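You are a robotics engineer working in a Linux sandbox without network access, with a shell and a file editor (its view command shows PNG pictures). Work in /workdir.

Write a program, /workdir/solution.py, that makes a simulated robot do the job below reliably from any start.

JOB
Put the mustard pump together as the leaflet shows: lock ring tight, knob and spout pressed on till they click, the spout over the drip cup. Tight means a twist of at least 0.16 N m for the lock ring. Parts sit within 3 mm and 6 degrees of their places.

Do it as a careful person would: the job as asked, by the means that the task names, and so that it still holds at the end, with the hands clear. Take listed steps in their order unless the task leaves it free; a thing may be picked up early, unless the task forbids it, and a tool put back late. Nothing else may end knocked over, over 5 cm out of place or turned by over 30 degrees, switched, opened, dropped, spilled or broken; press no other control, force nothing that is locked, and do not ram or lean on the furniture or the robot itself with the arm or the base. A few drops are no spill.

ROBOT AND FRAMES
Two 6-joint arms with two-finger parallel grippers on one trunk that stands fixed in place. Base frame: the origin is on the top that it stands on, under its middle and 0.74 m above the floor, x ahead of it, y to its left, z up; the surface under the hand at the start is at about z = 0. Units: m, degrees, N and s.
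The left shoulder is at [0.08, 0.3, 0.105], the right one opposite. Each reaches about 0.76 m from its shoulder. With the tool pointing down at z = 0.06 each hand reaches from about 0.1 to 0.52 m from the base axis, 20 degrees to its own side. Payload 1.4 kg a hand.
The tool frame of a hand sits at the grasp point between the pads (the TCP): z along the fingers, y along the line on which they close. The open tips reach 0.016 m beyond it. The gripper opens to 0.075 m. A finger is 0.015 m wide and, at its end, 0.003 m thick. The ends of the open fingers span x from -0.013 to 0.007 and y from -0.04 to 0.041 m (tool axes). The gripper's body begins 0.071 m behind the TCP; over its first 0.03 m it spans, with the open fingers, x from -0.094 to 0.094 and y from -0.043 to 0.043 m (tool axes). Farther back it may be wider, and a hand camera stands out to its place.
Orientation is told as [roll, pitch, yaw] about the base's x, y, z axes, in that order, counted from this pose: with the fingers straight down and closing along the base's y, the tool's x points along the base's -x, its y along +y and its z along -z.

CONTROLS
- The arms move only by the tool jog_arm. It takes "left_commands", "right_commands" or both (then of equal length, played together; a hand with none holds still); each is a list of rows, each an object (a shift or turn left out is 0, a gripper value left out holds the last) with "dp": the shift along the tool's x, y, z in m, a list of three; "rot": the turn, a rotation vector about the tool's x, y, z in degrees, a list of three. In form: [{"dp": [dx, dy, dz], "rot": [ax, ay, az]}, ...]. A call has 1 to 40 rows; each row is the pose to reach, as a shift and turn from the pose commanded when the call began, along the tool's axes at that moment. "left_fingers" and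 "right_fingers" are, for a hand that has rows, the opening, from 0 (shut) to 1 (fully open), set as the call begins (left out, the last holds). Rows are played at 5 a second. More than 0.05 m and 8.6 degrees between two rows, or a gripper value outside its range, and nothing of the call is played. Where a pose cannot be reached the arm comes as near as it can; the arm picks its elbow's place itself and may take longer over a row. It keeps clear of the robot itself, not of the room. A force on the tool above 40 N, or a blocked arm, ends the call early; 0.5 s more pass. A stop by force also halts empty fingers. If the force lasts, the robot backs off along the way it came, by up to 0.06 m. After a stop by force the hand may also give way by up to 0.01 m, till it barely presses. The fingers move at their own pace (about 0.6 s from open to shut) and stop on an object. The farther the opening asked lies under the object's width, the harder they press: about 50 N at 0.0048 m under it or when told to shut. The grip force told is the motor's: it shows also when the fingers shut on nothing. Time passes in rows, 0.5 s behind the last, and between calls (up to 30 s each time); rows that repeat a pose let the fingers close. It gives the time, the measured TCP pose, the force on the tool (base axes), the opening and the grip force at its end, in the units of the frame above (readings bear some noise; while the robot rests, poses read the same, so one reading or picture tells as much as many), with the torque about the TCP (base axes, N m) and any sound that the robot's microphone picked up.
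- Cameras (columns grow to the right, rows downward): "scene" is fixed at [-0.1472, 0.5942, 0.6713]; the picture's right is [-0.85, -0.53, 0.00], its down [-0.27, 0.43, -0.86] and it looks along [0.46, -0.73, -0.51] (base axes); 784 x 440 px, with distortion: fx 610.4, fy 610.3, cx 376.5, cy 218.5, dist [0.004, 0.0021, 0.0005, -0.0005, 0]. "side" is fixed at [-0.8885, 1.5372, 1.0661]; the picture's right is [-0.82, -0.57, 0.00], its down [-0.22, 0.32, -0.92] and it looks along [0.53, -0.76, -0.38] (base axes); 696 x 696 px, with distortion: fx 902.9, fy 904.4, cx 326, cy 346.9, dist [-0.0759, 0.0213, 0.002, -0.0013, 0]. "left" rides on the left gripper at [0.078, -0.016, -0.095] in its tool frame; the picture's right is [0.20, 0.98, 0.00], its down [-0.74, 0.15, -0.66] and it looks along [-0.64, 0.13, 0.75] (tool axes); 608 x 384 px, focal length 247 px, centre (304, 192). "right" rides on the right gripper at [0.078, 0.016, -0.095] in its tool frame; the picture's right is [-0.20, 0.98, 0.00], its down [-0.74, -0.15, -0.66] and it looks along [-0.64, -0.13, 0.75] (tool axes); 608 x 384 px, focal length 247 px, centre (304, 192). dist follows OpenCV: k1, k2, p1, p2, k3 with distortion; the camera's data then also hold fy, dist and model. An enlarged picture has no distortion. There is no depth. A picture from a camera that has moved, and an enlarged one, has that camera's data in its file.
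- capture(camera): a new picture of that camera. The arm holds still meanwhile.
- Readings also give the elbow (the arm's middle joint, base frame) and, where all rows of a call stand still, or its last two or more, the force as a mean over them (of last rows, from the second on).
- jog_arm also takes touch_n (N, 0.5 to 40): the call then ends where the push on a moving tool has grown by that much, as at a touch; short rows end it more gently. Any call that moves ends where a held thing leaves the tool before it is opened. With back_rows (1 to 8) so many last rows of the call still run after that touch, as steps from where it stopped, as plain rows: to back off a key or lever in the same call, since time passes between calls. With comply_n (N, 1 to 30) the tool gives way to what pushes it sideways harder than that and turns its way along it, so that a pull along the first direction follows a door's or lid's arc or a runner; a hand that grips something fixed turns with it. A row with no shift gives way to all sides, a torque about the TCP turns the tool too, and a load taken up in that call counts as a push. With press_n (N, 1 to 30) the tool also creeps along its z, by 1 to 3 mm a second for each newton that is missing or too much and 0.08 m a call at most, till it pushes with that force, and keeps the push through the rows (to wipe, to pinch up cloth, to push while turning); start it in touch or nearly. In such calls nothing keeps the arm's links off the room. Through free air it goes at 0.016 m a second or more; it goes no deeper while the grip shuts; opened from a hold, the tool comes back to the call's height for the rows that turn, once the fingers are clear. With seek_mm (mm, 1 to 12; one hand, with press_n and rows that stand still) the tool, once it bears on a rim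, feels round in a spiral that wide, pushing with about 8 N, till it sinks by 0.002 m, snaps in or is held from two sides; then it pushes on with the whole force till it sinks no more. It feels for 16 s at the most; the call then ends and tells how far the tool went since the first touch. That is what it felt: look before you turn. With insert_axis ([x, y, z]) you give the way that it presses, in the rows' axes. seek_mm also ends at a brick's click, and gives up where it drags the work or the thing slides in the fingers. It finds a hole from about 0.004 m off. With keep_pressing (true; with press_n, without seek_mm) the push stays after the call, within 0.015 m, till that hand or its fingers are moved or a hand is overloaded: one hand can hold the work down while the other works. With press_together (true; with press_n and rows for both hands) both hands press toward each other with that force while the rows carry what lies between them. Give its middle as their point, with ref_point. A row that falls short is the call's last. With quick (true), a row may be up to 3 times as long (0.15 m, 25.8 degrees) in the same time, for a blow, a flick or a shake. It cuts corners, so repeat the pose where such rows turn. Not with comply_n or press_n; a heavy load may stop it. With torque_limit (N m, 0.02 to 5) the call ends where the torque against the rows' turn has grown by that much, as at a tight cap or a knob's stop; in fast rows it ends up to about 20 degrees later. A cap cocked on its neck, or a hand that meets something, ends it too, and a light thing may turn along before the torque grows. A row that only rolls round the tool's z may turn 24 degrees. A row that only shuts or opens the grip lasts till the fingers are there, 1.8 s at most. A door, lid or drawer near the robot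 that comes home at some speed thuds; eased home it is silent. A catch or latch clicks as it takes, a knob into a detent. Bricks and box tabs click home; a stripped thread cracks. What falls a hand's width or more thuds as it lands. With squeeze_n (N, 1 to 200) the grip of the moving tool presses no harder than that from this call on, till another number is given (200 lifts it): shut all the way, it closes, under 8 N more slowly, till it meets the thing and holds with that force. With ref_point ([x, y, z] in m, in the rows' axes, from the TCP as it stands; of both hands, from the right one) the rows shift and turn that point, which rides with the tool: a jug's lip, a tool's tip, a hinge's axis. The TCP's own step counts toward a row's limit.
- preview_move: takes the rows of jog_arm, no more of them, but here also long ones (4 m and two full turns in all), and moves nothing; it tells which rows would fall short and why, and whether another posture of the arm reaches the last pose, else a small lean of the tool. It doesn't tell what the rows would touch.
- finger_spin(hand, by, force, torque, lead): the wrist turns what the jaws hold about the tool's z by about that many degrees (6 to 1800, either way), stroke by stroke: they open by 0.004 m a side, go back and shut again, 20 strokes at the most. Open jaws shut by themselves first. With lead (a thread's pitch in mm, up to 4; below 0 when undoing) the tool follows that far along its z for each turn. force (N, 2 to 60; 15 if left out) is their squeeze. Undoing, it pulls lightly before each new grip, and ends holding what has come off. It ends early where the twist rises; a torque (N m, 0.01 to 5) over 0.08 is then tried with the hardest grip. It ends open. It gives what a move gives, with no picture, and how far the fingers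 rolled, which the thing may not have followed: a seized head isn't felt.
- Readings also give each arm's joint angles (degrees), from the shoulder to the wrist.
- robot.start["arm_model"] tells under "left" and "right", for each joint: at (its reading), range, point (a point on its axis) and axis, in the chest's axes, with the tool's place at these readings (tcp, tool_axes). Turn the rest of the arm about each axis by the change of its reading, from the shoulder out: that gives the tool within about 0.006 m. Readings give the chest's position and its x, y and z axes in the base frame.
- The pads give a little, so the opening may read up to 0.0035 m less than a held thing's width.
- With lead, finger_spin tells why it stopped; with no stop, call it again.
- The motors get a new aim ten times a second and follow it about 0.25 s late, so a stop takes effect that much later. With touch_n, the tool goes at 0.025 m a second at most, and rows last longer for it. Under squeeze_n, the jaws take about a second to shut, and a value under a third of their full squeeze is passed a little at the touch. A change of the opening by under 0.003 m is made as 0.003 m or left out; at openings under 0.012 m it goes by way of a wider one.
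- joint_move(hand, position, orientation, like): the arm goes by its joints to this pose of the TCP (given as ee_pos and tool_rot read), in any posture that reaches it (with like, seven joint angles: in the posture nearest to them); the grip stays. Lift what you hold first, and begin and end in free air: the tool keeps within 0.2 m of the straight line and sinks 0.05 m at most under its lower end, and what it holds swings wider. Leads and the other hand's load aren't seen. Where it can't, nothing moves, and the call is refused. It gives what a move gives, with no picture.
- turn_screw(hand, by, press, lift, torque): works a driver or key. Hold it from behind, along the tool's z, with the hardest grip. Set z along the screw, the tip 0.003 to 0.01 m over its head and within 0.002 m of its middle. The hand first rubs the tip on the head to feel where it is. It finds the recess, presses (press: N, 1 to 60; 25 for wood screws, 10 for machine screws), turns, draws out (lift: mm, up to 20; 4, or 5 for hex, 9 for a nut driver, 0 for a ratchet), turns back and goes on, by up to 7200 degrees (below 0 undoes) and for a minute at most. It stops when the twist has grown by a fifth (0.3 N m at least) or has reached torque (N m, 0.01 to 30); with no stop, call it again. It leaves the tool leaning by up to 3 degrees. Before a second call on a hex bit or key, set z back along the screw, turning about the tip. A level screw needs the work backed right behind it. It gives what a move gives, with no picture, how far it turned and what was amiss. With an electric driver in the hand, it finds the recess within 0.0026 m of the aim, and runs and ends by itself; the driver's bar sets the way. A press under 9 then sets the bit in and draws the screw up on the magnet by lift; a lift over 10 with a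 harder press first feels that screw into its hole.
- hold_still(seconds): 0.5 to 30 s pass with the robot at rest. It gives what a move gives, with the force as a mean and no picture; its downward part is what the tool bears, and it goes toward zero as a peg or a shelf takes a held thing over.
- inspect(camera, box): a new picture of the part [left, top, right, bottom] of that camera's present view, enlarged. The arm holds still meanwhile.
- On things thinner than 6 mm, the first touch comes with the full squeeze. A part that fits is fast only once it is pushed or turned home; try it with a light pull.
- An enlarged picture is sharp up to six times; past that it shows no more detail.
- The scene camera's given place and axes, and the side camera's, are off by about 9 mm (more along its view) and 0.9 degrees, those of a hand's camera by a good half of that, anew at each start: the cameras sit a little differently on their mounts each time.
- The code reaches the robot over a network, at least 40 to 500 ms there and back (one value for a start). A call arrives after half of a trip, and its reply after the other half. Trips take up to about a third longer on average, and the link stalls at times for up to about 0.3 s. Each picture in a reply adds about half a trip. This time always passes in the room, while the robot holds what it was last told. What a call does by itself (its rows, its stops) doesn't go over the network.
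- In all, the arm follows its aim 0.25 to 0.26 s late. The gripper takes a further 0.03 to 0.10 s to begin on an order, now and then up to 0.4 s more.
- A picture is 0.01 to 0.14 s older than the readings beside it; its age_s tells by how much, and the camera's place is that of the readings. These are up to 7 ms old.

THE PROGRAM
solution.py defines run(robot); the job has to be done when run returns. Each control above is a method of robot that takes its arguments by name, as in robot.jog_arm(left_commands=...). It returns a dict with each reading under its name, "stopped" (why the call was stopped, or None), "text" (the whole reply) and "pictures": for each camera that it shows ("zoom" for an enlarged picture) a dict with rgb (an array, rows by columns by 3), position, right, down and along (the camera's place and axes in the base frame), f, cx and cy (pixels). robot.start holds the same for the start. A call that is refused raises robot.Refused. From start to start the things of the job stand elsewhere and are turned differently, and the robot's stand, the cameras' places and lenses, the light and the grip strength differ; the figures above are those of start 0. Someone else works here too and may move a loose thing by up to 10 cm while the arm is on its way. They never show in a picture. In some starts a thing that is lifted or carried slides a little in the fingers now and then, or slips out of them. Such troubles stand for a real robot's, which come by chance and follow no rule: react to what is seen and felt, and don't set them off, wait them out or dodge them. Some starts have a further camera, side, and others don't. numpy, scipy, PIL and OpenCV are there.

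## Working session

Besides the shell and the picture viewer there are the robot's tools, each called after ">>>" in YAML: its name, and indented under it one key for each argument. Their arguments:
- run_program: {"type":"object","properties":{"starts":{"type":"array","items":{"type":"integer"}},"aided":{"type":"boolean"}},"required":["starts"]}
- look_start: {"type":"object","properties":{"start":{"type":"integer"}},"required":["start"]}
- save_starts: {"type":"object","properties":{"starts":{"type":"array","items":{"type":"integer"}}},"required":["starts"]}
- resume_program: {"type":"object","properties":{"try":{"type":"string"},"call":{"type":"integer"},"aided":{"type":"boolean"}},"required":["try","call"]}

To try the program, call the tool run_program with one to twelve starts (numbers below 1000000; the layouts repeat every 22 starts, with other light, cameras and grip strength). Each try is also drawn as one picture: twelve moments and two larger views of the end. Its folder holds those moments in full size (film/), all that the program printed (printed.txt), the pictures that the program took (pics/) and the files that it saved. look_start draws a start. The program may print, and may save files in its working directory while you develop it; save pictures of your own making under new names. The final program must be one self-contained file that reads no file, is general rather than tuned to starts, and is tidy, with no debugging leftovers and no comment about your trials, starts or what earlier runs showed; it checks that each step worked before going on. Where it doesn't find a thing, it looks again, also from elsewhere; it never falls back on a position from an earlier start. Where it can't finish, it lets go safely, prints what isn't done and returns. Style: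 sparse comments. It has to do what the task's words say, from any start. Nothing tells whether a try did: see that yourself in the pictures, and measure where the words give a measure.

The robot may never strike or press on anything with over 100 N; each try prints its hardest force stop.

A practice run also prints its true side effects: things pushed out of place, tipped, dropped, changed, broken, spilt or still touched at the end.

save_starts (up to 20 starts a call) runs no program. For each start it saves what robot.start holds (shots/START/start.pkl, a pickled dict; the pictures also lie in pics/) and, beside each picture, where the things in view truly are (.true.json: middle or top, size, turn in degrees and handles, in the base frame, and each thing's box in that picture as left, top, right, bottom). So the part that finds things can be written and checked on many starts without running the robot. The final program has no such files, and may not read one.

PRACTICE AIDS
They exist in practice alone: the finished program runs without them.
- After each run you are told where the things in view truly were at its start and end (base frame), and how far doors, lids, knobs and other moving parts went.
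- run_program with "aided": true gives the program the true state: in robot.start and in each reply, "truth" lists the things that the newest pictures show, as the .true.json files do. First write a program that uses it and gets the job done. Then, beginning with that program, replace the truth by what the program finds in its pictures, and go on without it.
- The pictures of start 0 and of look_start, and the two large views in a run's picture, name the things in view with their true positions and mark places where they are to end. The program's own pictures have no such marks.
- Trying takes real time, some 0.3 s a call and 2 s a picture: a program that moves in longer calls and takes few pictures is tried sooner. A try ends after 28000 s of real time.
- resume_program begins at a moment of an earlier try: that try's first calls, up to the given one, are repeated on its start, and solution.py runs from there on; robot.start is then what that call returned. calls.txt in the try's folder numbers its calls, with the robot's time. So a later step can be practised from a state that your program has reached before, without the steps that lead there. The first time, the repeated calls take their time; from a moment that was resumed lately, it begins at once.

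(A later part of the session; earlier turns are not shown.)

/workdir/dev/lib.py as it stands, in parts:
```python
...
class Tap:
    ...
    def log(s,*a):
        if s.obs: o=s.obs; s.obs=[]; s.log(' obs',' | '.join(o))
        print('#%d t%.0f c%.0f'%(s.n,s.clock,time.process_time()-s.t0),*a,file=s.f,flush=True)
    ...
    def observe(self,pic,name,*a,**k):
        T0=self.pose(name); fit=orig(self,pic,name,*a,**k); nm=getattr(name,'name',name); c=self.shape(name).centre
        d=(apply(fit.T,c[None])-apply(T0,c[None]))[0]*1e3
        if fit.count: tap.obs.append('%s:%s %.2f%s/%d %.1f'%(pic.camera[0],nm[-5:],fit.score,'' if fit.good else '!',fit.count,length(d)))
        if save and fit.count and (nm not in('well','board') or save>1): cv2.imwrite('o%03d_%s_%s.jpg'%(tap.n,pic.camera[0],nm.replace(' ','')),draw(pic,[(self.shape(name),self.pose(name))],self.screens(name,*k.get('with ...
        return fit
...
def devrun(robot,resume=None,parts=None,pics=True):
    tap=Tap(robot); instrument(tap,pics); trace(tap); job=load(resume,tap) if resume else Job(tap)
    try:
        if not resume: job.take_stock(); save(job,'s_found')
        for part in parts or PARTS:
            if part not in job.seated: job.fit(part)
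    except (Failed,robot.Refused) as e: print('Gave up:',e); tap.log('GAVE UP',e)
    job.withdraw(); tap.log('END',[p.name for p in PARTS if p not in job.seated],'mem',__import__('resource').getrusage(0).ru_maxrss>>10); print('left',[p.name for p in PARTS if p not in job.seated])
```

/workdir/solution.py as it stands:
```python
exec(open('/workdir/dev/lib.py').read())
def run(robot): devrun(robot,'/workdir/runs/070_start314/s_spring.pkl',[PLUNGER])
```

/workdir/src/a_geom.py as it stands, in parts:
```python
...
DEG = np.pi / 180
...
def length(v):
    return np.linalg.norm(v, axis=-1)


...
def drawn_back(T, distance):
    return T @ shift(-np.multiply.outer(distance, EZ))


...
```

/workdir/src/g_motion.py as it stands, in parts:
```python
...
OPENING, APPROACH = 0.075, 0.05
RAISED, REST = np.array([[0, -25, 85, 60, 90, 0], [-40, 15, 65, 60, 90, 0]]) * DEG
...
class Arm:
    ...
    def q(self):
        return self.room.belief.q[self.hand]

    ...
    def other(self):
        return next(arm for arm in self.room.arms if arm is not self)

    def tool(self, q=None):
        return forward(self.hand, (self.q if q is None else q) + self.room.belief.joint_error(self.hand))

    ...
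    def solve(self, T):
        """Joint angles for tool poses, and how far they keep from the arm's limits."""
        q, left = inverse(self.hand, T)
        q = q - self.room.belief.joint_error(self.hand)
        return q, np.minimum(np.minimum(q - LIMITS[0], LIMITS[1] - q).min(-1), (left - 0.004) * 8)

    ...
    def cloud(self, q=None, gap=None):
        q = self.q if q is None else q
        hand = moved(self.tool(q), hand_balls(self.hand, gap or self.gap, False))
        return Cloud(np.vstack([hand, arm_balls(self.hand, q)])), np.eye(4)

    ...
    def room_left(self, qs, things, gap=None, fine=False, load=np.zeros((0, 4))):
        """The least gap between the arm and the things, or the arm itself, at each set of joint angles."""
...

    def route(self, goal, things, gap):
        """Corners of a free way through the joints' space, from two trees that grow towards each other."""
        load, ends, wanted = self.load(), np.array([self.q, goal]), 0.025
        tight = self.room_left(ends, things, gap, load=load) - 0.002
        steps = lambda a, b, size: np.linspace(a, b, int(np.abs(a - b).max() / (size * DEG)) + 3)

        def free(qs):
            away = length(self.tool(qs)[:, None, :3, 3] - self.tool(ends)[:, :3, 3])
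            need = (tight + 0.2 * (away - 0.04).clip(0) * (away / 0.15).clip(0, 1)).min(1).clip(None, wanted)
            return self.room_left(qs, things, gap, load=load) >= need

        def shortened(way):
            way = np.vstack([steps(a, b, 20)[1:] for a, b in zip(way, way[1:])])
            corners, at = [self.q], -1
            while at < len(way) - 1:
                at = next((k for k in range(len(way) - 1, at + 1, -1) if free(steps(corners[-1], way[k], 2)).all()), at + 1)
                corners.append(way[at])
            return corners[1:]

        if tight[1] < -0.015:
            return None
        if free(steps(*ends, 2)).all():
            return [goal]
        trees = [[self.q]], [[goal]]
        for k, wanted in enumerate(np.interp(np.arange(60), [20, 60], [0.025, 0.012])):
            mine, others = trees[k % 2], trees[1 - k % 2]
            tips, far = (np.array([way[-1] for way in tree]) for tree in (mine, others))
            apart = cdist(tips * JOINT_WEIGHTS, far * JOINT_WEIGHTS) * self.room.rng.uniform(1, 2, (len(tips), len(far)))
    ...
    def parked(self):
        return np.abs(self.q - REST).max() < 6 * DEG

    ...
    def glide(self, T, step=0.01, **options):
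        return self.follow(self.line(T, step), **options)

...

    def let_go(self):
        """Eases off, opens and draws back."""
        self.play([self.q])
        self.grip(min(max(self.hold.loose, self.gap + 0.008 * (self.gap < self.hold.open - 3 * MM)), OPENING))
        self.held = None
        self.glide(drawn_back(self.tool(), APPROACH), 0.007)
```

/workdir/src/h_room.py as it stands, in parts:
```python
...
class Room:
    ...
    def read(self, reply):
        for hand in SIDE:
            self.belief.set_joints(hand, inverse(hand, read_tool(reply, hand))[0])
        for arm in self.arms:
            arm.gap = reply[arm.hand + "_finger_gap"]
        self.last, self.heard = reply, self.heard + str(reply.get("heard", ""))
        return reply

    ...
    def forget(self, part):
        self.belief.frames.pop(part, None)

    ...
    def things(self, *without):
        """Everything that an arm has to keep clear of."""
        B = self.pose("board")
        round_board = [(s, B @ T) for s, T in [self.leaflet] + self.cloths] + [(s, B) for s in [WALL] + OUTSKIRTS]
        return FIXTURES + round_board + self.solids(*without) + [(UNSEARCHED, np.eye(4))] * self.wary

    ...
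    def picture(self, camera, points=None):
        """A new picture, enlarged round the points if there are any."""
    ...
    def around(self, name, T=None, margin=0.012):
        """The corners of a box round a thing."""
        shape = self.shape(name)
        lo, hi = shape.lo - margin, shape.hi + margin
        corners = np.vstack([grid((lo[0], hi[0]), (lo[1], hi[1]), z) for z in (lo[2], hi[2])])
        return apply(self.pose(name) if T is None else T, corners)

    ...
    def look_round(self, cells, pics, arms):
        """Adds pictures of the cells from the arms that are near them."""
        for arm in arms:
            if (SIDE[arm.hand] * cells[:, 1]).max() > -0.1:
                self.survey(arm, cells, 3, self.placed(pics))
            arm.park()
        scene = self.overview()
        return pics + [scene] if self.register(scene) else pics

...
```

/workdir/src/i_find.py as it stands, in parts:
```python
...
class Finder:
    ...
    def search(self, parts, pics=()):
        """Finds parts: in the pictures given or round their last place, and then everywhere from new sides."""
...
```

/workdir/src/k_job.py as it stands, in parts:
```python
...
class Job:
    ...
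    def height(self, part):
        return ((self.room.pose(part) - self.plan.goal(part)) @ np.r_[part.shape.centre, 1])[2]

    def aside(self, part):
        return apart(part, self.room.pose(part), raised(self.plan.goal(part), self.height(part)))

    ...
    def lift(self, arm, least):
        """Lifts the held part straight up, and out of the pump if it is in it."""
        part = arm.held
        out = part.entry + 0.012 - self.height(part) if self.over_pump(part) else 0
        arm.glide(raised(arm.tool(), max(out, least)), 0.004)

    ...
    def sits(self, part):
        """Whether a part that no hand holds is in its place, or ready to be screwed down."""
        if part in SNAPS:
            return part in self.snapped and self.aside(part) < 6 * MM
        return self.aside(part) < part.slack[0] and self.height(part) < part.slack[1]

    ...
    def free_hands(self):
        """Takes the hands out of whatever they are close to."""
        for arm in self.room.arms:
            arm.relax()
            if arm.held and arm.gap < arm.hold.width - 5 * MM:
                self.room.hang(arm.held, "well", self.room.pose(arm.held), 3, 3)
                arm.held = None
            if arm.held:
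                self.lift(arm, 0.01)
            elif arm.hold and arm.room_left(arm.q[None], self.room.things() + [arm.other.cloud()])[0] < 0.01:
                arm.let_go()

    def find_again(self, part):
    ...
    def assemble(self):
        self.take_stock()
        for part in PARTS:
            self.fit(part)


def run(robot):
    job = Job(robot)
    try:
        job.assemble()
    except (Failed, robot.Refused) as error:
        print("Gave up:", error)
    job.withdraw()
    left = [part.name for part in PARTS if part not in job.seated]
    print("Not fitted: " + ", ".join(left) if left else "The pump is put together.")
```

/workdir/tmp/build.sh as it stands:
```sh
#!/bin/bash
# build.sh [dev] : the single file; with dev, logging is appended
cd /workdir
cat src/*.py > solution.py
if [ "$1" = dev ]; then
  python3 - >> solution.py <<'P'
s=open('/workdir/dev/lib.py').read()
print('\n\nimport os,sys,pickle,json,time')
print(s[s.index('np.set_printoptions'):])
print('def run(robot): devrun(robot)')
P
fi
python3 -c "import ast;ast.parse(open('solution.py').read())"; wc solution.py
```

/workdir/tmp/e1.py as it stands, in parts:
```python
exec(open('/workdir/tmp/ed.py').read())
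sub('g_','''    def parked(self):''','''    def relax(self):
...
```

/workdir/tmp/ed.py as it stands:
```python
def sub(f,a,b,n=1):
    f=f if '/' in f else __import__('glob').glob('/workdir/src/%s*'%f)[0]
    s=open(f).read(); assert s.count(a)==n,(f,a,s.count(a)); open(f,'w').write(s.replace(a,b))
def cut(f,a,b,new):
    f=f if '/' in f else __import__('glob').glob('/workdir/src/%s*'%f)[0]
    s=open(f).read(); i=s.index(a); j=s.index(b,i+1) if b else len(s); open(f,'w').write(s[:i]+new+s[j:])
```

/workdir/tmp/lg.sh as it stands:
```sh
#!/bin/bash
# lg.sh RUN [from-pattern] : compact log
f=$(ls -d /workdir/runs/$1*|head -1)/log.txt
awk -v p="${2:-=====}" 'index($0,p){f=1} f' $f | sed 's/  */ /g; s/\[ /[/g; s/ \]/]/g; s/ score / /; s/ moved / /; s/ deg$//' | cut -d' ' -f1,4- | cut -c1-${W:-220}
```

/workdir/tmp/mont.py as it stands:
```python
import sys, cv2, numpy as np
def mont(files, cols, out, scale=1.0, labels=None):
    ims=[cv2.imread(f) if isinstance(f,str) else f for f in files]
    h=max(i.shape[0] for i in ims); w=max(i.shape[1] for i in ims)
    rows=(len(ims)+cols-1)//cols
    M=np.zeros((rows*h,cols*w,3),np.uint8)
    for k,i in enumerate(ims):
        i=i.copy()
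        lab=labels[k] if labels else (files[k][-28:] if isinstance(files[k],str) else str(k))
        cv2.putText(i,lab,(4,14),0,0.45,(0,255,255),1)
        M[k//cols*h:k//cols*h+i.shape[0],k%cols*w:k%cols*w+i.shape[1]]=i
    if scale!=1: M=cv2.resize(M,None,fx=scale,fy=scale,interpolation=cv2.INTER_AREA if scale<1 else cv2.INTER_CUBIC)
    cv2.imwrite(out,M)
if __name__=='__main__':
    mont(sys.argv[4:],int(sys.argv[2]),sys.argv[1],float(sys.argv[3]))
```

View /workdir/runs/071_start314/film.png

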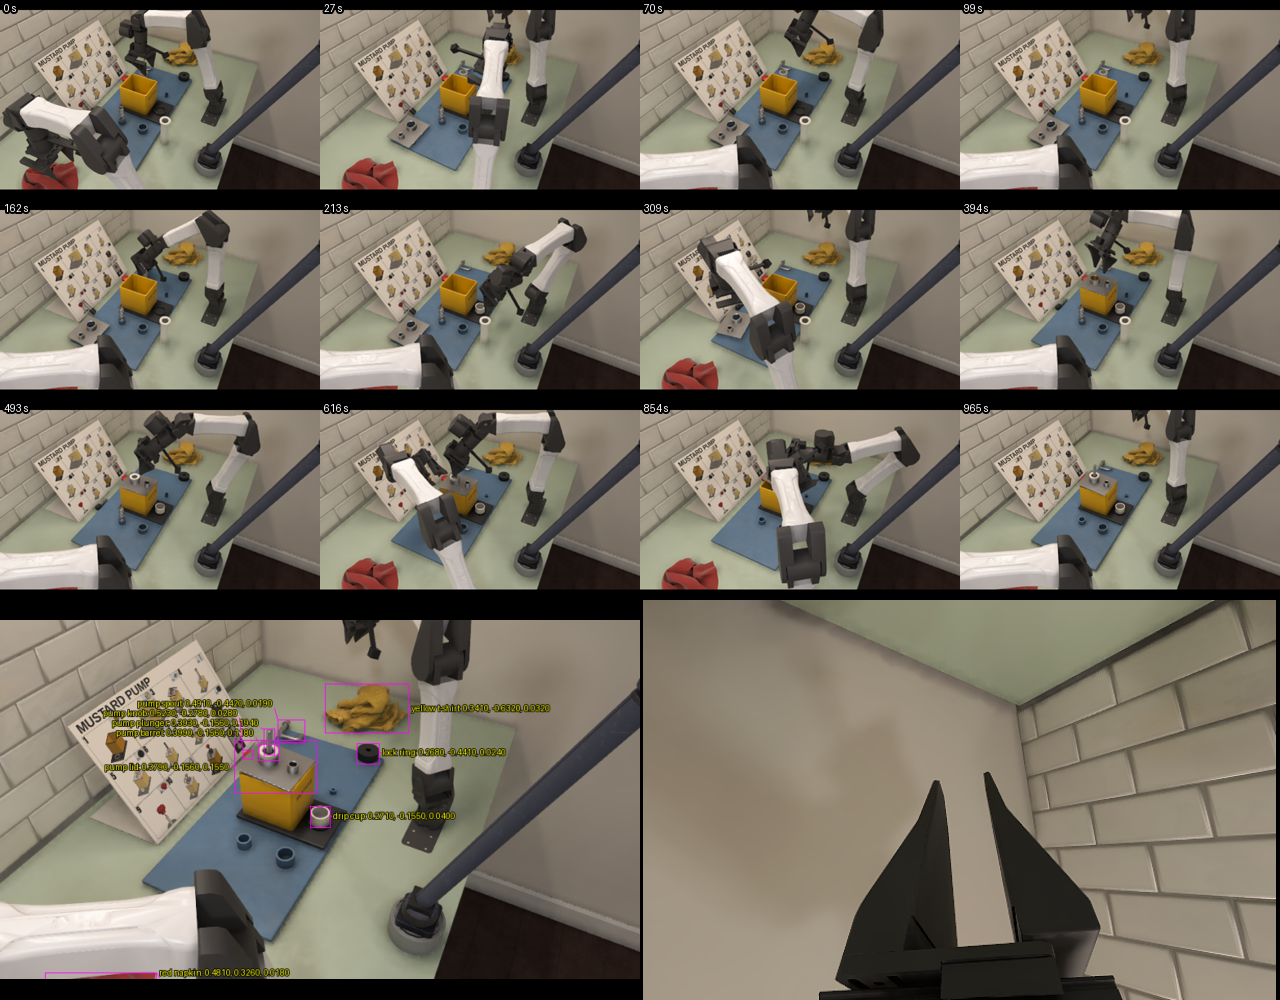

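```bash
cd /workdir; W=230 tmp/lg.sh 071_start314 | cut -c1-230 | sed -n '1,/FOUND/p'; echo ======; W=230 tmp/lg.sh 070_start314 | cut -c1-260 | sed -n '/SAVED s_spring/,/TROUBLE/p'; ls runs/071_start314/*.jpg | head -20; ls runs/071_start314/pics | head -30
```

```text
#275 ===== plunger
#276 travel l [-40 15 65 60 90 0] [-0.25 -1.04 -5.53]
#276 GRASP plunger right 0 tilt 45 [532.5 -11.9 5.3] yaw 95.4 lean 45.2
#277 travel r [34 35 75 31 109 25] [-0.05 1.37 1.92]
#280 obs r:board 0.99/43 1.4 | s:well 0.75/271 0.1 | s:lid 0.64/293 0.2 | s:arrel 0.78/104 0.1 | r:unger 0.13!/108 8.0
#280 TROUBLE Failed the plunger is not where it was None
#284 obs r:unger 0.12!/108 8.7
#284 travel l [39 17 66 83 103 -102] [-0.9 1.69 -2.12]
#286 obs l:well 0.64/144 3.1 | l:board 0.89/207 0.5 | l:well 0.67/142 0.2
#286 travel l [40 1 92 44 106 -99] [3. -1.8 -1.13]
#289 obs l:well 0.73/67 0.9 | l:board 0.97/82 1.0 | l:well 0.71/64 0.4
#289 travel l [29 -7 92 41 79 108] [-1.44 -0.11 -0.4]
#291 obs l:well 0.77/173 2.6 | l:board 0.96/120 0.5 | l:well 0.79/162 0.2
#291 travel l [-40 15 65 60 90 0] [-0.87 -2.72 0.59]
#293 travel r [38 24 67 47 104 -101] [0.44 -0.55 -8.04]
#295 obs r:well 0.77/25 3.9 | r:board 0.58/132 2.7 | r:well 0.45/24 0.3
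#295 travel r [45 9 91 45 131 -111] [1.12 0.64 -1.]
#297 obs r:board 0.77/191 2.6
#297 travel r [16 23 45 73 74 -90] [-3.4 0.45 7.04]
#299 obs r:well 0.53/48 1.0 | r:board 0.93/118 0.5 | r:well 0.52/48 0.3
#299 travel r [-40 15 65 60 90 0] [1.68 -0.5 -3.22]
#301 obs s:well 0.81/291 0.1 | s:board 0.77/306 0.1 | s:well 0.81/290 0.1
#301 travel r [11 26 55 80 68 76] [-1.61 -0.65 3.59]
#304 obs r:well 0.70/85 2.0 | r:board 0.62/131 2.1 | r:well 0.63/102 0.2
#304 travel r [-7 32 59 80 43 91] [-3.59 -1.22 -3.11]
#307 obs r:well 0.47/94 1.0 | r:board 0.82/257 1.2 | r:well 0.47/91 0.4
#307 travel r [25 25 59 66 97 101] [3.57 2.19 0.14]
#309 obs r:well 0.74/97 0.9 | r:board 0.90/80 0.3 | r:well 0.75/98 0.1
#309 CLOSER plunger True
#309 FOUND [('nger', [539, -74, 8], 95)]
======
#275 SAVED s_spring
#275 ===== plunger
#276 travel l [-40 15 65 60 90 0] [-0.96 -1.18 -5.68]
#276 GRASP plunger right 0 tilt 45 [532.5 -11.9 5.3] yaw 95.4 lean 45.2
#277 travel r [34 35 75 31 109 25] [0.05 0.97 2.54]
#280 obs r:board 0.99/42 1.3 | s:well 0.75/270 0.1 | s:lid 0.65/293 0.2 | s:arrel 0.79/104 0.1 | r:unger 0.12!/109 8.7
#280 TROUBLE Failed the plunger is not where it was None
runs/071_start314/o279_s_barrel.jpg
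runs/071_start314/o279_s_lid.jpg
runs/071_start314/o280_r_plunger.jpg
runs/071_start314/o283_r_plunger.jpg
runs/071_start314/o312_s_barrel.jpg
runs/071_start314/o312_s_lid.jpg
runs/071_start314/o313_r_plunger.jpg
runs/071_start314/o314_s_plunger.jpg
runs/071_start314/o316_r_plunger.jpg
runs/071_start314/o319_r_plunger.jpg
runs/071_start314/o322_r_plunger.jpg
runs/071_start314/o325_r_plunger.jpg
runs/071_start314/o329_r_plunger.jpg
runs/071_start314/o334_l_barrel.jpg
runs/071_start314/o334_l_lid.jpg
runs/071_start314/o334_r_barrel.jpg
runs/071_start314/o334_r_lid.jpg
runs/071_start314/o334_s_barrel.jpg
runs/071_start314/o334_s_lid.jpg
runs/071_start314/o350_l_barrel.jpg
316_zoom.json
316_zoom.png
319_right.json
319_right.png
320_zoom.json
320_zoom.png
321_zoom.json
321_zoom.png
324_zoom.json
324_zoom.png
327_left.json
327_left.png
329_left.json
329_left.png
332_left.json
332_left.png
337_right.json
337_right.png
339_right.json
339_right.png
341_right.json
341_right.png
343_zoom.json
343_zoom.png
345_right.json
345_right.png
346_zoom.json
346_zoom.png
348_right.json
348_right.png
```

```bash
cd /workdir; ls runs/071_start314/pics | grep png | head -24 | tr '\n' ' '; sed -n 276,315p runs/071_start314/calls.txt | tr '\n' ';'; python3 tmp/mont.py tmp/m.jpg 4 0.62 $(ls runs/071_start314/pics/*.png | head -20)
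```

```text
316_zoom.png 319_right.png 320_zoom.png 321_zoom.png 324_zoom.png 327_left.png 329_left.png 332_left.png 337_right.png 339_right.png 341_right.png 343_zoom.png 345_right.png 346_zoom.png 348_right.png 349_zoom.png 352_right.png 353_zoom.png 355_right.png 356_zoom.png 357_zoom.png 358_zoom.png 360_zoom.png 363_zoom.png 276 636.3 s jog_arm;277 641.9 s jog_arm;278 642.2 s capture;279 642.6 s inspect;280 643.2 s inspect;281 644.5 s jog_arm;282 645.7 s jog_arm;283 646.0 s inspect;284 654.7 s jog_arm;285 655.0 s capture;286 658.6 s jog_arm;287 658.9 s capture;288 664.3 s jog_arm;289 669.5 s jog_arm;290 669.7 s capture;291 675.9 s jog_arm;292 683.4 s jog_arm;293 690.3 s jog_arm;294 690.6 s capture;295 694.0 s jog_arm;296 694.3 s capture;297 698.7 s jog_arm;298 699.0 s capture;299 706.2 s jog_arm;300 706.5 s inspect;301 716.9 s jog_arm;302 717.2 s capture;303 717.7 s inspect;304 721.7 s jog_arm;305 721.9 s capture;306 722.5 s inspect;307 727.1 s jog_arm;308 727.4 s capture;309 727.9 s inspect;310 735.1 s jog_arm;311 735.4 s capture;312 735.9 s inspect;313 736.4 s inspect;314 736.9 s inspect;315 739.2 s jog_arm;
```

View /workdir/tmp/m.jpg

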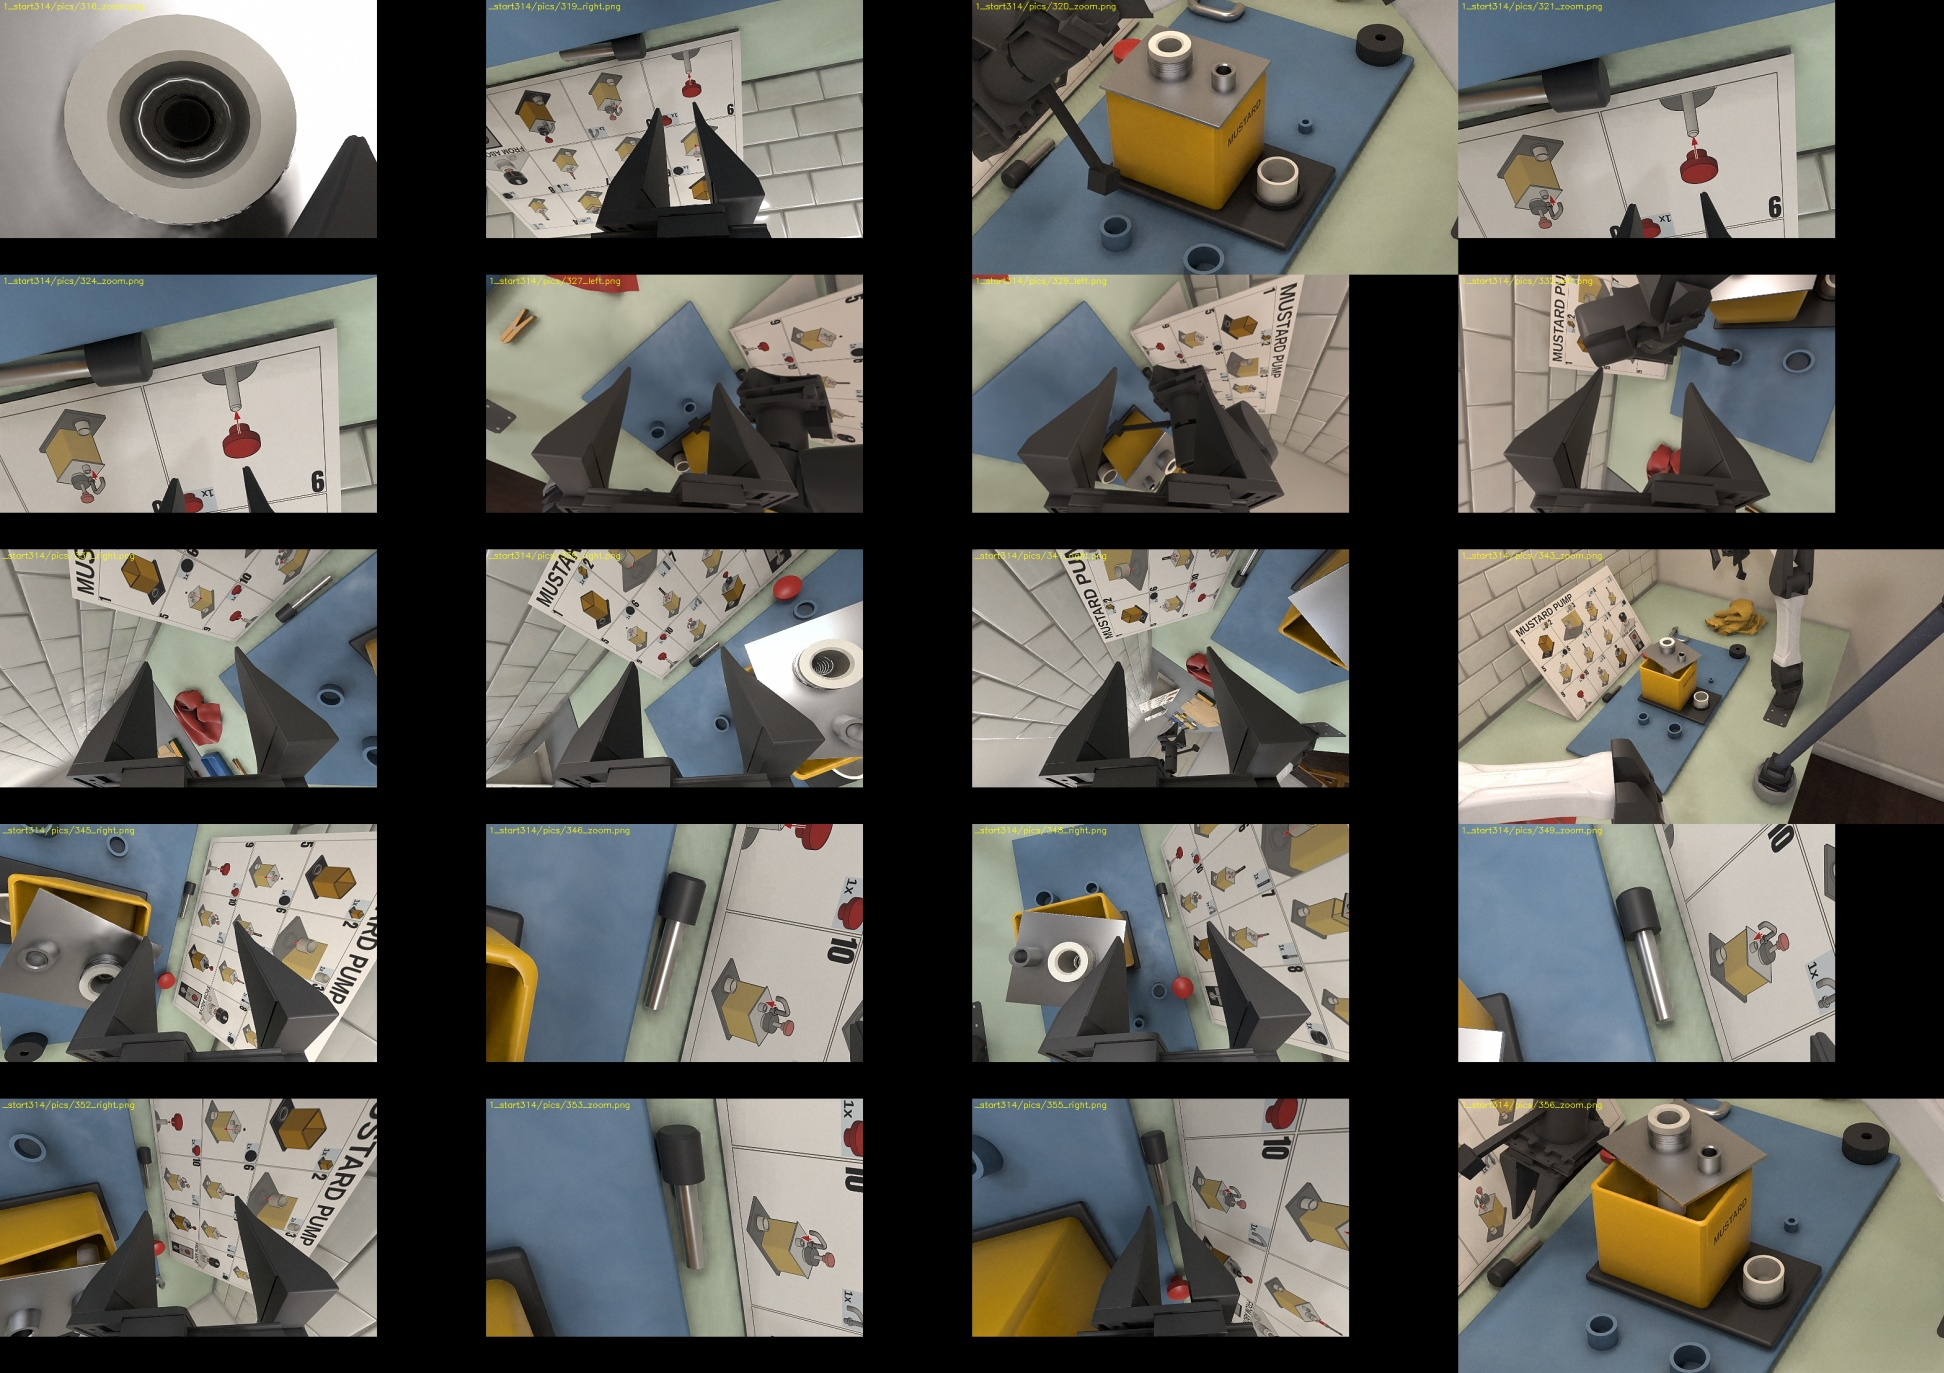

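```bash
cd /workdir; grep -n "^def clearance" -A22 src/a_geom.py; cp src/g_motion.py tmp/g_motion_old.py; python3 - <<'E'
exec(open('/workdir/tmp/ed.py').read())
cut('g_','    def route(self, goal, things, gap):','        def shortened(way):','''    def route(self, goal, things, gap):
        """Corners of a free way through the joints' space, from two trees that grow towards each other.

        Near its ends the way may be as tight as they are, but it reaches no deeper into any one thing."""
        load, ends, wanted = self.load(), np.array([self.q, goal]), 0.025
        gaps = lambda qs, groups: np.array([self.room_left(qs, group, gap, load=load) for group in groups])
        close = (gaps(ends, [[thing] for thing in things]) < gaps(ends, [[]]).clip(None, 0.005)).any(1)
        groups = [[things[k]] for k in np.flatnonzero(close)] + [[things[k] for k in np.flatnonzero(~close)]]
        tight = gaps(ends, groups) - 0.002
        tight = np.minimum(tight, tight.min(0).clip(0.003))
        steps = lambda a, b, size: np.linspace(a, b, int(np.abs(a - b).max() / (size * DEG)) + 3)

        def free(qs):
            away = length(self.tool(qs)[:, None, :3, 3] - self.tool(ends)[:, :3, 3])
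            need = (tight[:, None] + 0.2 * (away - 0.04).clip(0) * (away / 0.15).clip(0, 1)).min(2).clip(None, wanted)
            return (gaps(qs, groups) >= need).all(0)

''')
sub('g_','if tight[1] < -0.015:','if tight[:, 1].min() < -0.015:')
sub('h_','''        for arm in arms:
            if (SIDE[arm.hand] * cells[:, 1]).max() > -0.1:''','''        for arm in sorted(arms, key=Arm.parked):
            if (SIDE[arm.hand] * cells[:, 1]).max() > -0.1:''')
E
cat > tmp/c071.py <<'E'
exec(open('/workdir/dev/lib.py').read())
ns=dict(globals()); exec(open('/workdir/tmp/g_motion_old.py').read(),ns); old=ns['Arm'].route; new=Arm.route
def along(arm,corners,things,gap):
    way=[arm.q]+list(corners); qs=np.vstack([np.linspace(a,b,60) for a,b in zip(way,way[1:])])
    return arm.room_left(qs,things,gap,fine=True,load=arm.load()).min()*1e3, np.abs(np.diff(way,axis=0)).max(1).sum()/DEG
if __name__=='__main__':
  job=load('runs/070_start314/s_spring.pkl',None); room=job.room; L,R=room.arms
  room.belief.q['left']=REST.copy(); room.belief.q['right']=np.array([34,35,75,31,109,25.])*DEG; room.forget(PLUNGER)
  real=room.things(); room.wary=True; things=room.things()+[L.cloud()]
  for goal in ([38,24,67,47,104,-101],[-2,15,70,73,64,106],[-40,15,65,60,90,0],[16,23,45,73,74,-90]):
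    for f in (old,new):
      out=[]
      for s in range(4):
        t=time.time(); c=f(R,np.array(goal)*DEG,things,OPENING); out.append('%s %.1fs'%('none' if c is None else '%d c %.0f mm %.0f deg'%(len(c),*along(R,c,real,OPENING)),time.time()-t))
      print(goal,'old' if f is old else 'new',out)
E
python3 tmp/c071.py
```

```text
319:def clearance(things, balls, limit=0.04, hollow=True):
320-    """For each set of balls, the least gap to the things, which are (shape, pose) pairs."""
321-    gap = np.full(len(balls), limit)
322-    middle = balls[:, ::4, :3].mean(1)
323-    extent = (length(balls[..., :3] - middle[:, None]) + balls[..., 3]).max(1) + limit
324-    beyond = lambda shape, Y: np.maximum(shape.lo - Y, Y - shape.hi).max(-1)
325-    for shape, T in things:
326-        sets = np.flatnonzero((beyond(shape, (middle - T[:3, 3]) @ T[:3, :3]) < extent) & (gap > -0.015))
327-        Y, r = (balls[sets, :, :3] - T[:3, 3]) @ T[:3, :3], balls[sets, :, 3]
328-        near = beyond(shape, Y) - r < gap[sets, None]
329-        if near.any():
330-            np.minimum.at(gap, sets[near.nonzero()[0]], shape.distance(Y[near], hollow) - r[near])
331-    return gap
[38, 24, 67, 47, 104, -101] old ['1 c -18 mm 126 deg 0.0s', '1 c -18 mm 126 deg 0.0s', '1 c -18 mm 126 deg 0.0s', '1 c -18 mm 126 deg 0.0s']
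[38, 24, 67, 47, 104, -101] new ['2 c 11 mm 126 deg 0.2s', '2 c 12 mm 126 deg 0.2s', '2 c 6 mm 128 deg 0.2s', '2 c 15 mm 145 deg 0.2s']
[-2, 15, 70, 73, 64, 106] old ['1 c 14 mm 81 deg 0.0s', '1 c 14 mm 81 deg 0.0s', '1 c 14 mm 81 deg 0.0s', '1 c 14 mm 81 deg 0.0s']
[-2, 15, 70, 73, 64, 106] new ['1 c 14 mm 81 deg 0.0s', '1 c 14 mm 81 deg 0.0s', '1 c 14 mm 81 deg 0.0s', '1 c 14 mm 81 deg 0.0s']
[-40, 15, 65, 60, 90, 0] old ['1 c -29 mm 74 deg 0.0s', '1 c -29 mm 74 deg 0.0s', '1 c -29 mm 74 deg 0.0s', '1 c -29 mm 74 deg 0.0s']
[-40, 15, 65, 60, 90, 0] new ['2 c 23 mm 102 deg 0.1s', '2 c 19 mm 96 deg 0.1s', '2 c 19 mm 96 deg 0.1s', '2 c 23 mm 90 deg 0.1s']
[16, 23, 45, 73, 74, -90] old ['1 c -15 mm 115 deg 0.0s', '1 c -15 mm 115 deg 0.0s', '1 c -15 mm 115 deg 0.0s', '1 c -15 mm 115 deg 0.0s']
[16, 23, 45, 73, 74, -90] new ['2 c 19 mm 126 deg 0.1s', '2 c 9 mm 115 deg 0.2s', '2 c 15 mm 115 deg 0.2s', '2 c 15 mm 115 deg 0.2s']
```

```bash
cd /workdir; cat > tmp/r071.py <<'E'
__name__='x'
exec(open('/workdir/tmp/c071.py').read())
part=int(sys.argv[1]); files=sorted(glob.glob('runs/068_*/s_*.pkl')+glob.glob('runs/070_*/s_*.pkl'))[part::2]
stat=Counter(); T=[0,0]; low=[[],[]]
for f in files:
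    if 'found' in f: continue
    for wary in (False,True):
      job=load(f,None); room=job.room
      for arm in room.arms:
        if arm.parked() or (wary and arm.held): continue
        room.wary=False; real=room.things(arm.held)+[arm.other.cloud()]; room.wary=wary; things=room.things(arm.held)+[arm.other.cloud()]
        res=[]
        for i,fn in enumerate((old,new)):
            t=time.time(); c=fn(arm,REST,things,arm.gap); T[i]+=time.time()-t; res.append(None if c is None else along(arm,c,real,arm.gap)[0])
            if c is not None: low[i].append(res[-1])
        stat[wary,res[0] is not None,res[1] is not None]+=1
        if res[1] is None and res[0] is not None or res[1] is not None and res[1]<0: print(f,wary,arm.hand,res,'start %.0f'%(arm.room_left(arm.q[None],real,load=arm.load())[0]*1e3),flush=True)
print(stat,T,[ (np.array(l)<0).sum() for l in low],[np.sort(l)[:8] for l in low])
E
(timeout 500 python3 tmp/r071.py 0 > tmp/r0.txt 2>&1 &); timeout 500 python3 tmp/r071.py 1; sleep 5; cat tmp/r0.txt
```

```text
Counter({(False, True, True): 230, (True, True, True): 153}) [14.161441326141357, 21.999094247817993] [np.int64(9), np.int64(0)] [array([-27.42, -25.66, -25.15, -25.12, -24.46, -23.91, -11.34, -10.56]), array([ 4.86,  5.99,  8.27,  8.37,  9.22,  9.22, 10.16, 11.71])]
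runs/068_start302/s_held213.pkl False left [np.float64(-5.497228011580167), np.float64(-5.497228011580167)] start -7
runs/068_start302/s_held213.pkl False right [np.float64(-10.021266631995614), np.float64(-10.021266631995614)] start -7
runs/068_start302/s_held213.pkl True left [np.float64(-5.497228011580167), np.float64(-5.497228011580167)] start -7
runs/068_start323/s_held109.pkl False left [np.float64(-4.960521632642647), np.float64(-4.960521632642647)] start 7
runs/068_start323/s_held109.pkl False right [np.float64(-1.337933974766778), np.float64(-2.4188968493425937)] start 7
runs/068_start323/s_held109.pkl True left [np.float64(-4.960521632642647), np.float64(-4.960521632642647)] start 7
Counter({(False, True, True): 235, (True, True, True): 157}) [13.091793537139893, 20.505489587783813] [np.int64(16), np.int64(6)] [array([-27.39, -26.86, -26.02, -25.03, -23.39, -22.56, -22.51, -10.02]), array([-10.02,  -5.5 ,  -5.5 ,  -4.96,  -4.96,  -2.42,   2.35,   5.8 ])]
```

```bash
cd /workdir; python3 - <<'E'
exec(open('/workdir/tmp/ed.py').read())
sub('g_','def let_go(self):','def let_go(self, back=APPROACH):')
sub('g_','''        self.held = None
        self.glide(drawn_back(self.tool(), APPROACH), 0.007)''','''        self.held = None
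        self.glide(drawn_back(self.tool(), back), 0.007)''')
sub('k_','''            if arm.held:
                self.lift(arm, 0.01)
            elif arm.hold and arm.room_left(arm.q[None], self.room.things() + [arm.other.cloud()])[0] < 0.01:
                arm.let_go()
''','''            backs = np.linspace(0, APPROACH, 6)
            gaps = arm.room_left(arm.solve(drawn_back(arm.tool(), backs))[0], self.room.things() + [arm.other.cloud()])
            if arm.held:
                self.lift(arm, 0.01)
            elif arm.hold and gaps[0] < 0.01:
                arm.let_go(backs[(gaps + 0.1 * backs).argmax()])
''')
E
grep -n "^def drawn_back" -A4 src/a_geom.py
cat > tmp/sc.py <<'E'
import glob,re,collections,numpy as np
d=collections.defaultdict(list)
for f in glob.glob('/workdir/runs/06[78]_*/log.txt')+glob.glob('/workdir/runs/070_*/log.txt'):
    done=set()
    for l in open(f):
        m=re.search(r'DONE (\w+( cup| ring)?)',l)
        if m: done.add(m.group(1)[-5:])
        for n,s,c in re.findall(r's:([\w ]+?) ([\d.]+)!?/(\d+)',l):
            if (n in done or n in('knob','spout','p cup',' ring') ) and int(c)>40: d[n].append(float(s))
for n,v in d.items(): print(n,len(v),np.percentile(v,[0,1,5,25,50]).round(2))
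E
python3 tmp/sc.py; cat > tmp/sits.py <<'E'
exec(open('/workdir/dev/lib.py').read())
for f in sorted(glob.glob('runs/06[78]_*/s_spout.pkl')+glob.glob('runs/070_*/s_spout.pkl')+['runs/071_start314/s_plunger.pkl']):
    job=load(f,None); print(f[5:18],' '.join('%s %.1f/%.1f%s'%(p.name[-4:],job.aside(p)*1e3,job.height(p)*1e3,'' if job.sits(p) else '!!') for p in job.seated))
E
python3 tmp/sits.py
```

```text
92:def drawn_back(T, distance):
93-    return T @ shift(-np.multiply.outer(distance, EZ))
94-
95-
96-def about(point, T):
p cup 32 [0.49 0.52 0.61 0.84 0.89]
lid 333 [0.51 0.55 0.58 0.65 0.68]
arrel 129 [0.57 0.65 0.72 0.77 0.8 ]
unger 77 [0.27 0.48 0.57 0.67 0.76]
 ring 77 [0.72 0.73 0.78 0.83 0.85]
knob 39 [0.58 0.59 0.63 0.76 0.87]
spout 71 [0.63 0.66 0.69 0.74 0.78]
067_start290/  cup 0.9/-0.4 lid 0.9/-0.7 rrel 1.0/0.0 ball 0.7/-0.6 ring 2.1/-0.1 nger 0.8/-0.4 ring 0.2/0.5 knob 0.4/1.2 pout 1.1/-0.5
067_start296/  cup 0.4/-1.3 lid 2.1/-0.6 rrel 1.6/-0.0 ball 0.6/-0.5 ring 3.2/-0.0 nger 0.8/-0.3 ring 0.7/-0.2 knob 0.7/1.0 pout 2.8/4.3
068_start302/  cup 0.8/-0.4 lid 1.1/-0.8 rrel 0.8/-0.0 ball 0.3/-0.4 ring 3.0/-0.3 nger 0.3/-0.4 ring 0.4/0.4 knob 0.2/0.8 pout 1.7/-0.2
068_start303/  cup 1.0/-1.5 lid 1.2/-0.8 rrel 0.6/0.0 ball 0.9/0.2 ring 3.7/0.4 nger 0.7/-0.4 ring 0.5/-0.2 knob 0.2/0.3 pout 1.2/-0.0
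068_start304/  cup 1.1/-0.2 lid 1.0/-1.0 rrel 1.0/0.2 ball 0.6/0.5 ring 4.3/0.3 nger 0.6/-0.2 ring 0.8/-0.1 knob 0.4/0.1 pout 0.6/-0.3
068_start306/  cup 0.7/-0.7 lid 0.9/-0.5 rrel 0.8/0.1 ball 0.6/-0.4 ring 3.8/-0.1 nger 0.5/-0.3 ring 0.7/0.4 knob 0.2/0.3 pout 0.9/-0.2
068_start312/  cup 0.5/-0.1 lid 1.2/-0.5 rrel 0.8/0.0 ball 0.8/-0.5 ring 3.2/-0.1 nger 0.7/-0.2 ring 0.6/0.4 knob 0.3/1.8 pout 0.5/0.4
068_start323/  cup 0.4/-0.1 lid 1.2/-0.3 rrel 1.0/0.2 ball 0.8/-0.4 ring 3.3/-0.3 nger 0.5/-0.4 ring 0.5/0.4 knob 0.3/0.3 pout 3.0/2.4
068_start334/  cup 0.8/0.0 lid 1.8/0.1 rrel 0.3/0.1 ball 0.6/-0.3 ring 2.6/-0.1 nger 0.9/-0.6 ring 0.9/0.4 knob 0.6/0.4 pout 0.4/0.1
068_start356/  cup 0.7/-0.7 lid 1.4/-0.3 rrel 0.5/0.1 ball 1.0/-0.6 ring 4.0/-0.4 nger 0.6/-0.2 ring 0.4/0.3 knob 0.4/0.4 pout 0.7/0.3
070_start302/  cup 0.7/-1.0 lid 1.0/-0.6 rrel 0.5/0.1 ball 0.8/-0.5 ring 3.1/-0.0 nger 0.5/-0.4 ring 0.5/0.1 knob 0.2/0.6 pout 0.8/1.3
070_start305/  cup 0.9/-0.3 lid 1.2/-0.4 rrel 0.4/-0.0 ball 1.1/-0.4 ring 3.1/0.1 nger 0.7/-0.4 ring 0.1/0.3 knob 0.3/0.2 pout 0.7/-0.2
070_start307/  cup 1.0/-0.6 lid 1.3/-0.8 rrel 0.8/0.2 ball 0.6/0.0 ring 4.0/0.1 nger 0.6/-0.2 ring 0.7/0.2 knob 0.2/0.5 pout 1.1/0.6
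070_start309/  cup 0.9/-0.6 lid 1.3/-0.1 rrel 0.6/0.1 ball 0.7/-0.5 ring 3.6/-0.0 nger 0.9/-0.6 ring 0.8/0.4 knob 0.4/0.7 pout 0.4/-0.4
070_start311/  cup 1.4/0.0 lid 1.3/-0.8 rrel 0.6/0.2 ball 0.7/-0.3 ring 2.0/0.1 nger 1.0/-0.6 ring 0.6/0.0 knob 0.0/0.5 pout 0.7/0.3
070_start313/  cup 0.7/0.1 lid 1.4/-0.6 rrel 0.6/0.0 ball 0.5/0.0 ring 3.1/0.3 nger 1.0/-0.3 ring 1.5/0.5 knob 0.2/0.1 pout 1.2/0.1
070_start314/  cup 0.8/-0.8 lid 1.2/0.1 rrel 0.7/0.1 ball 0.4/-0.4 ring 3.1/-0.1 nger 0.4/1.0 ring 0.4/-1.2 knob 0.2/-1.2 pout 0.9/-0.1
070_start315/  cup 1.1/-0.5 lid 1.1/-0.8 rrel 0.4/0.1 ball 0.7/0.0 ring 3.2/0.3 nger 0.6/0.3 ring 0.9/-0.4 knob 0.3/-0.1 pout 0.7/0.1
071_start314/  cup 0.8/-0.8 lid 0.5/-0.1 rrel 0.5/0.0 ball 0.4/-0.3 ring 3.0/-0.0 nger 1.4/0.3
```

```bash
cd /workdir; python3 - <<'E'
exec(open('/workdir/tmp/ed.py').read())
sub('k_','''            self.fit(part)


def run''','''            self.fit(part)

    def undone(self):
        """The parts that were not fitted, or that a last look shows to have left their places."""
        room = self.room
        pic = room.picture("scene", np.vstack([room.around(name) for name in ["well"] + self.seated]))
        fits = {part: room.observe(pic, part) for part in self.seated}
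        return [part for part in PARTS if part not in fits or fits[part].count > 60 and fits[part].score < 0.3]


def run''')
sub('k_','''    left = [part.name for part in PARTS if part not in job.seated]
    print("Not fitted: "''','''    left = [part.name for part in job.undone()]
    print("Not in place: "''')
sub('/workdir/dev/lib.py','''print('left',[p.name for p in PARTS if p not in job.seated])''','''print('left',[p.name for p in job.undone()]); tap.log('LAST')''')
E
tmp/build.sh; cp solution.py tmp/cand_072.py; python3 -m pyflakes solution.py 2>&1 | head; awk 'length>130' solution.py | wc -l; tmp/build.sh dev
```

```text
  2372  15529 122447 solution.py
python3.13: No module named pyflakes
0
  2500  16162 132348 solution.py
```

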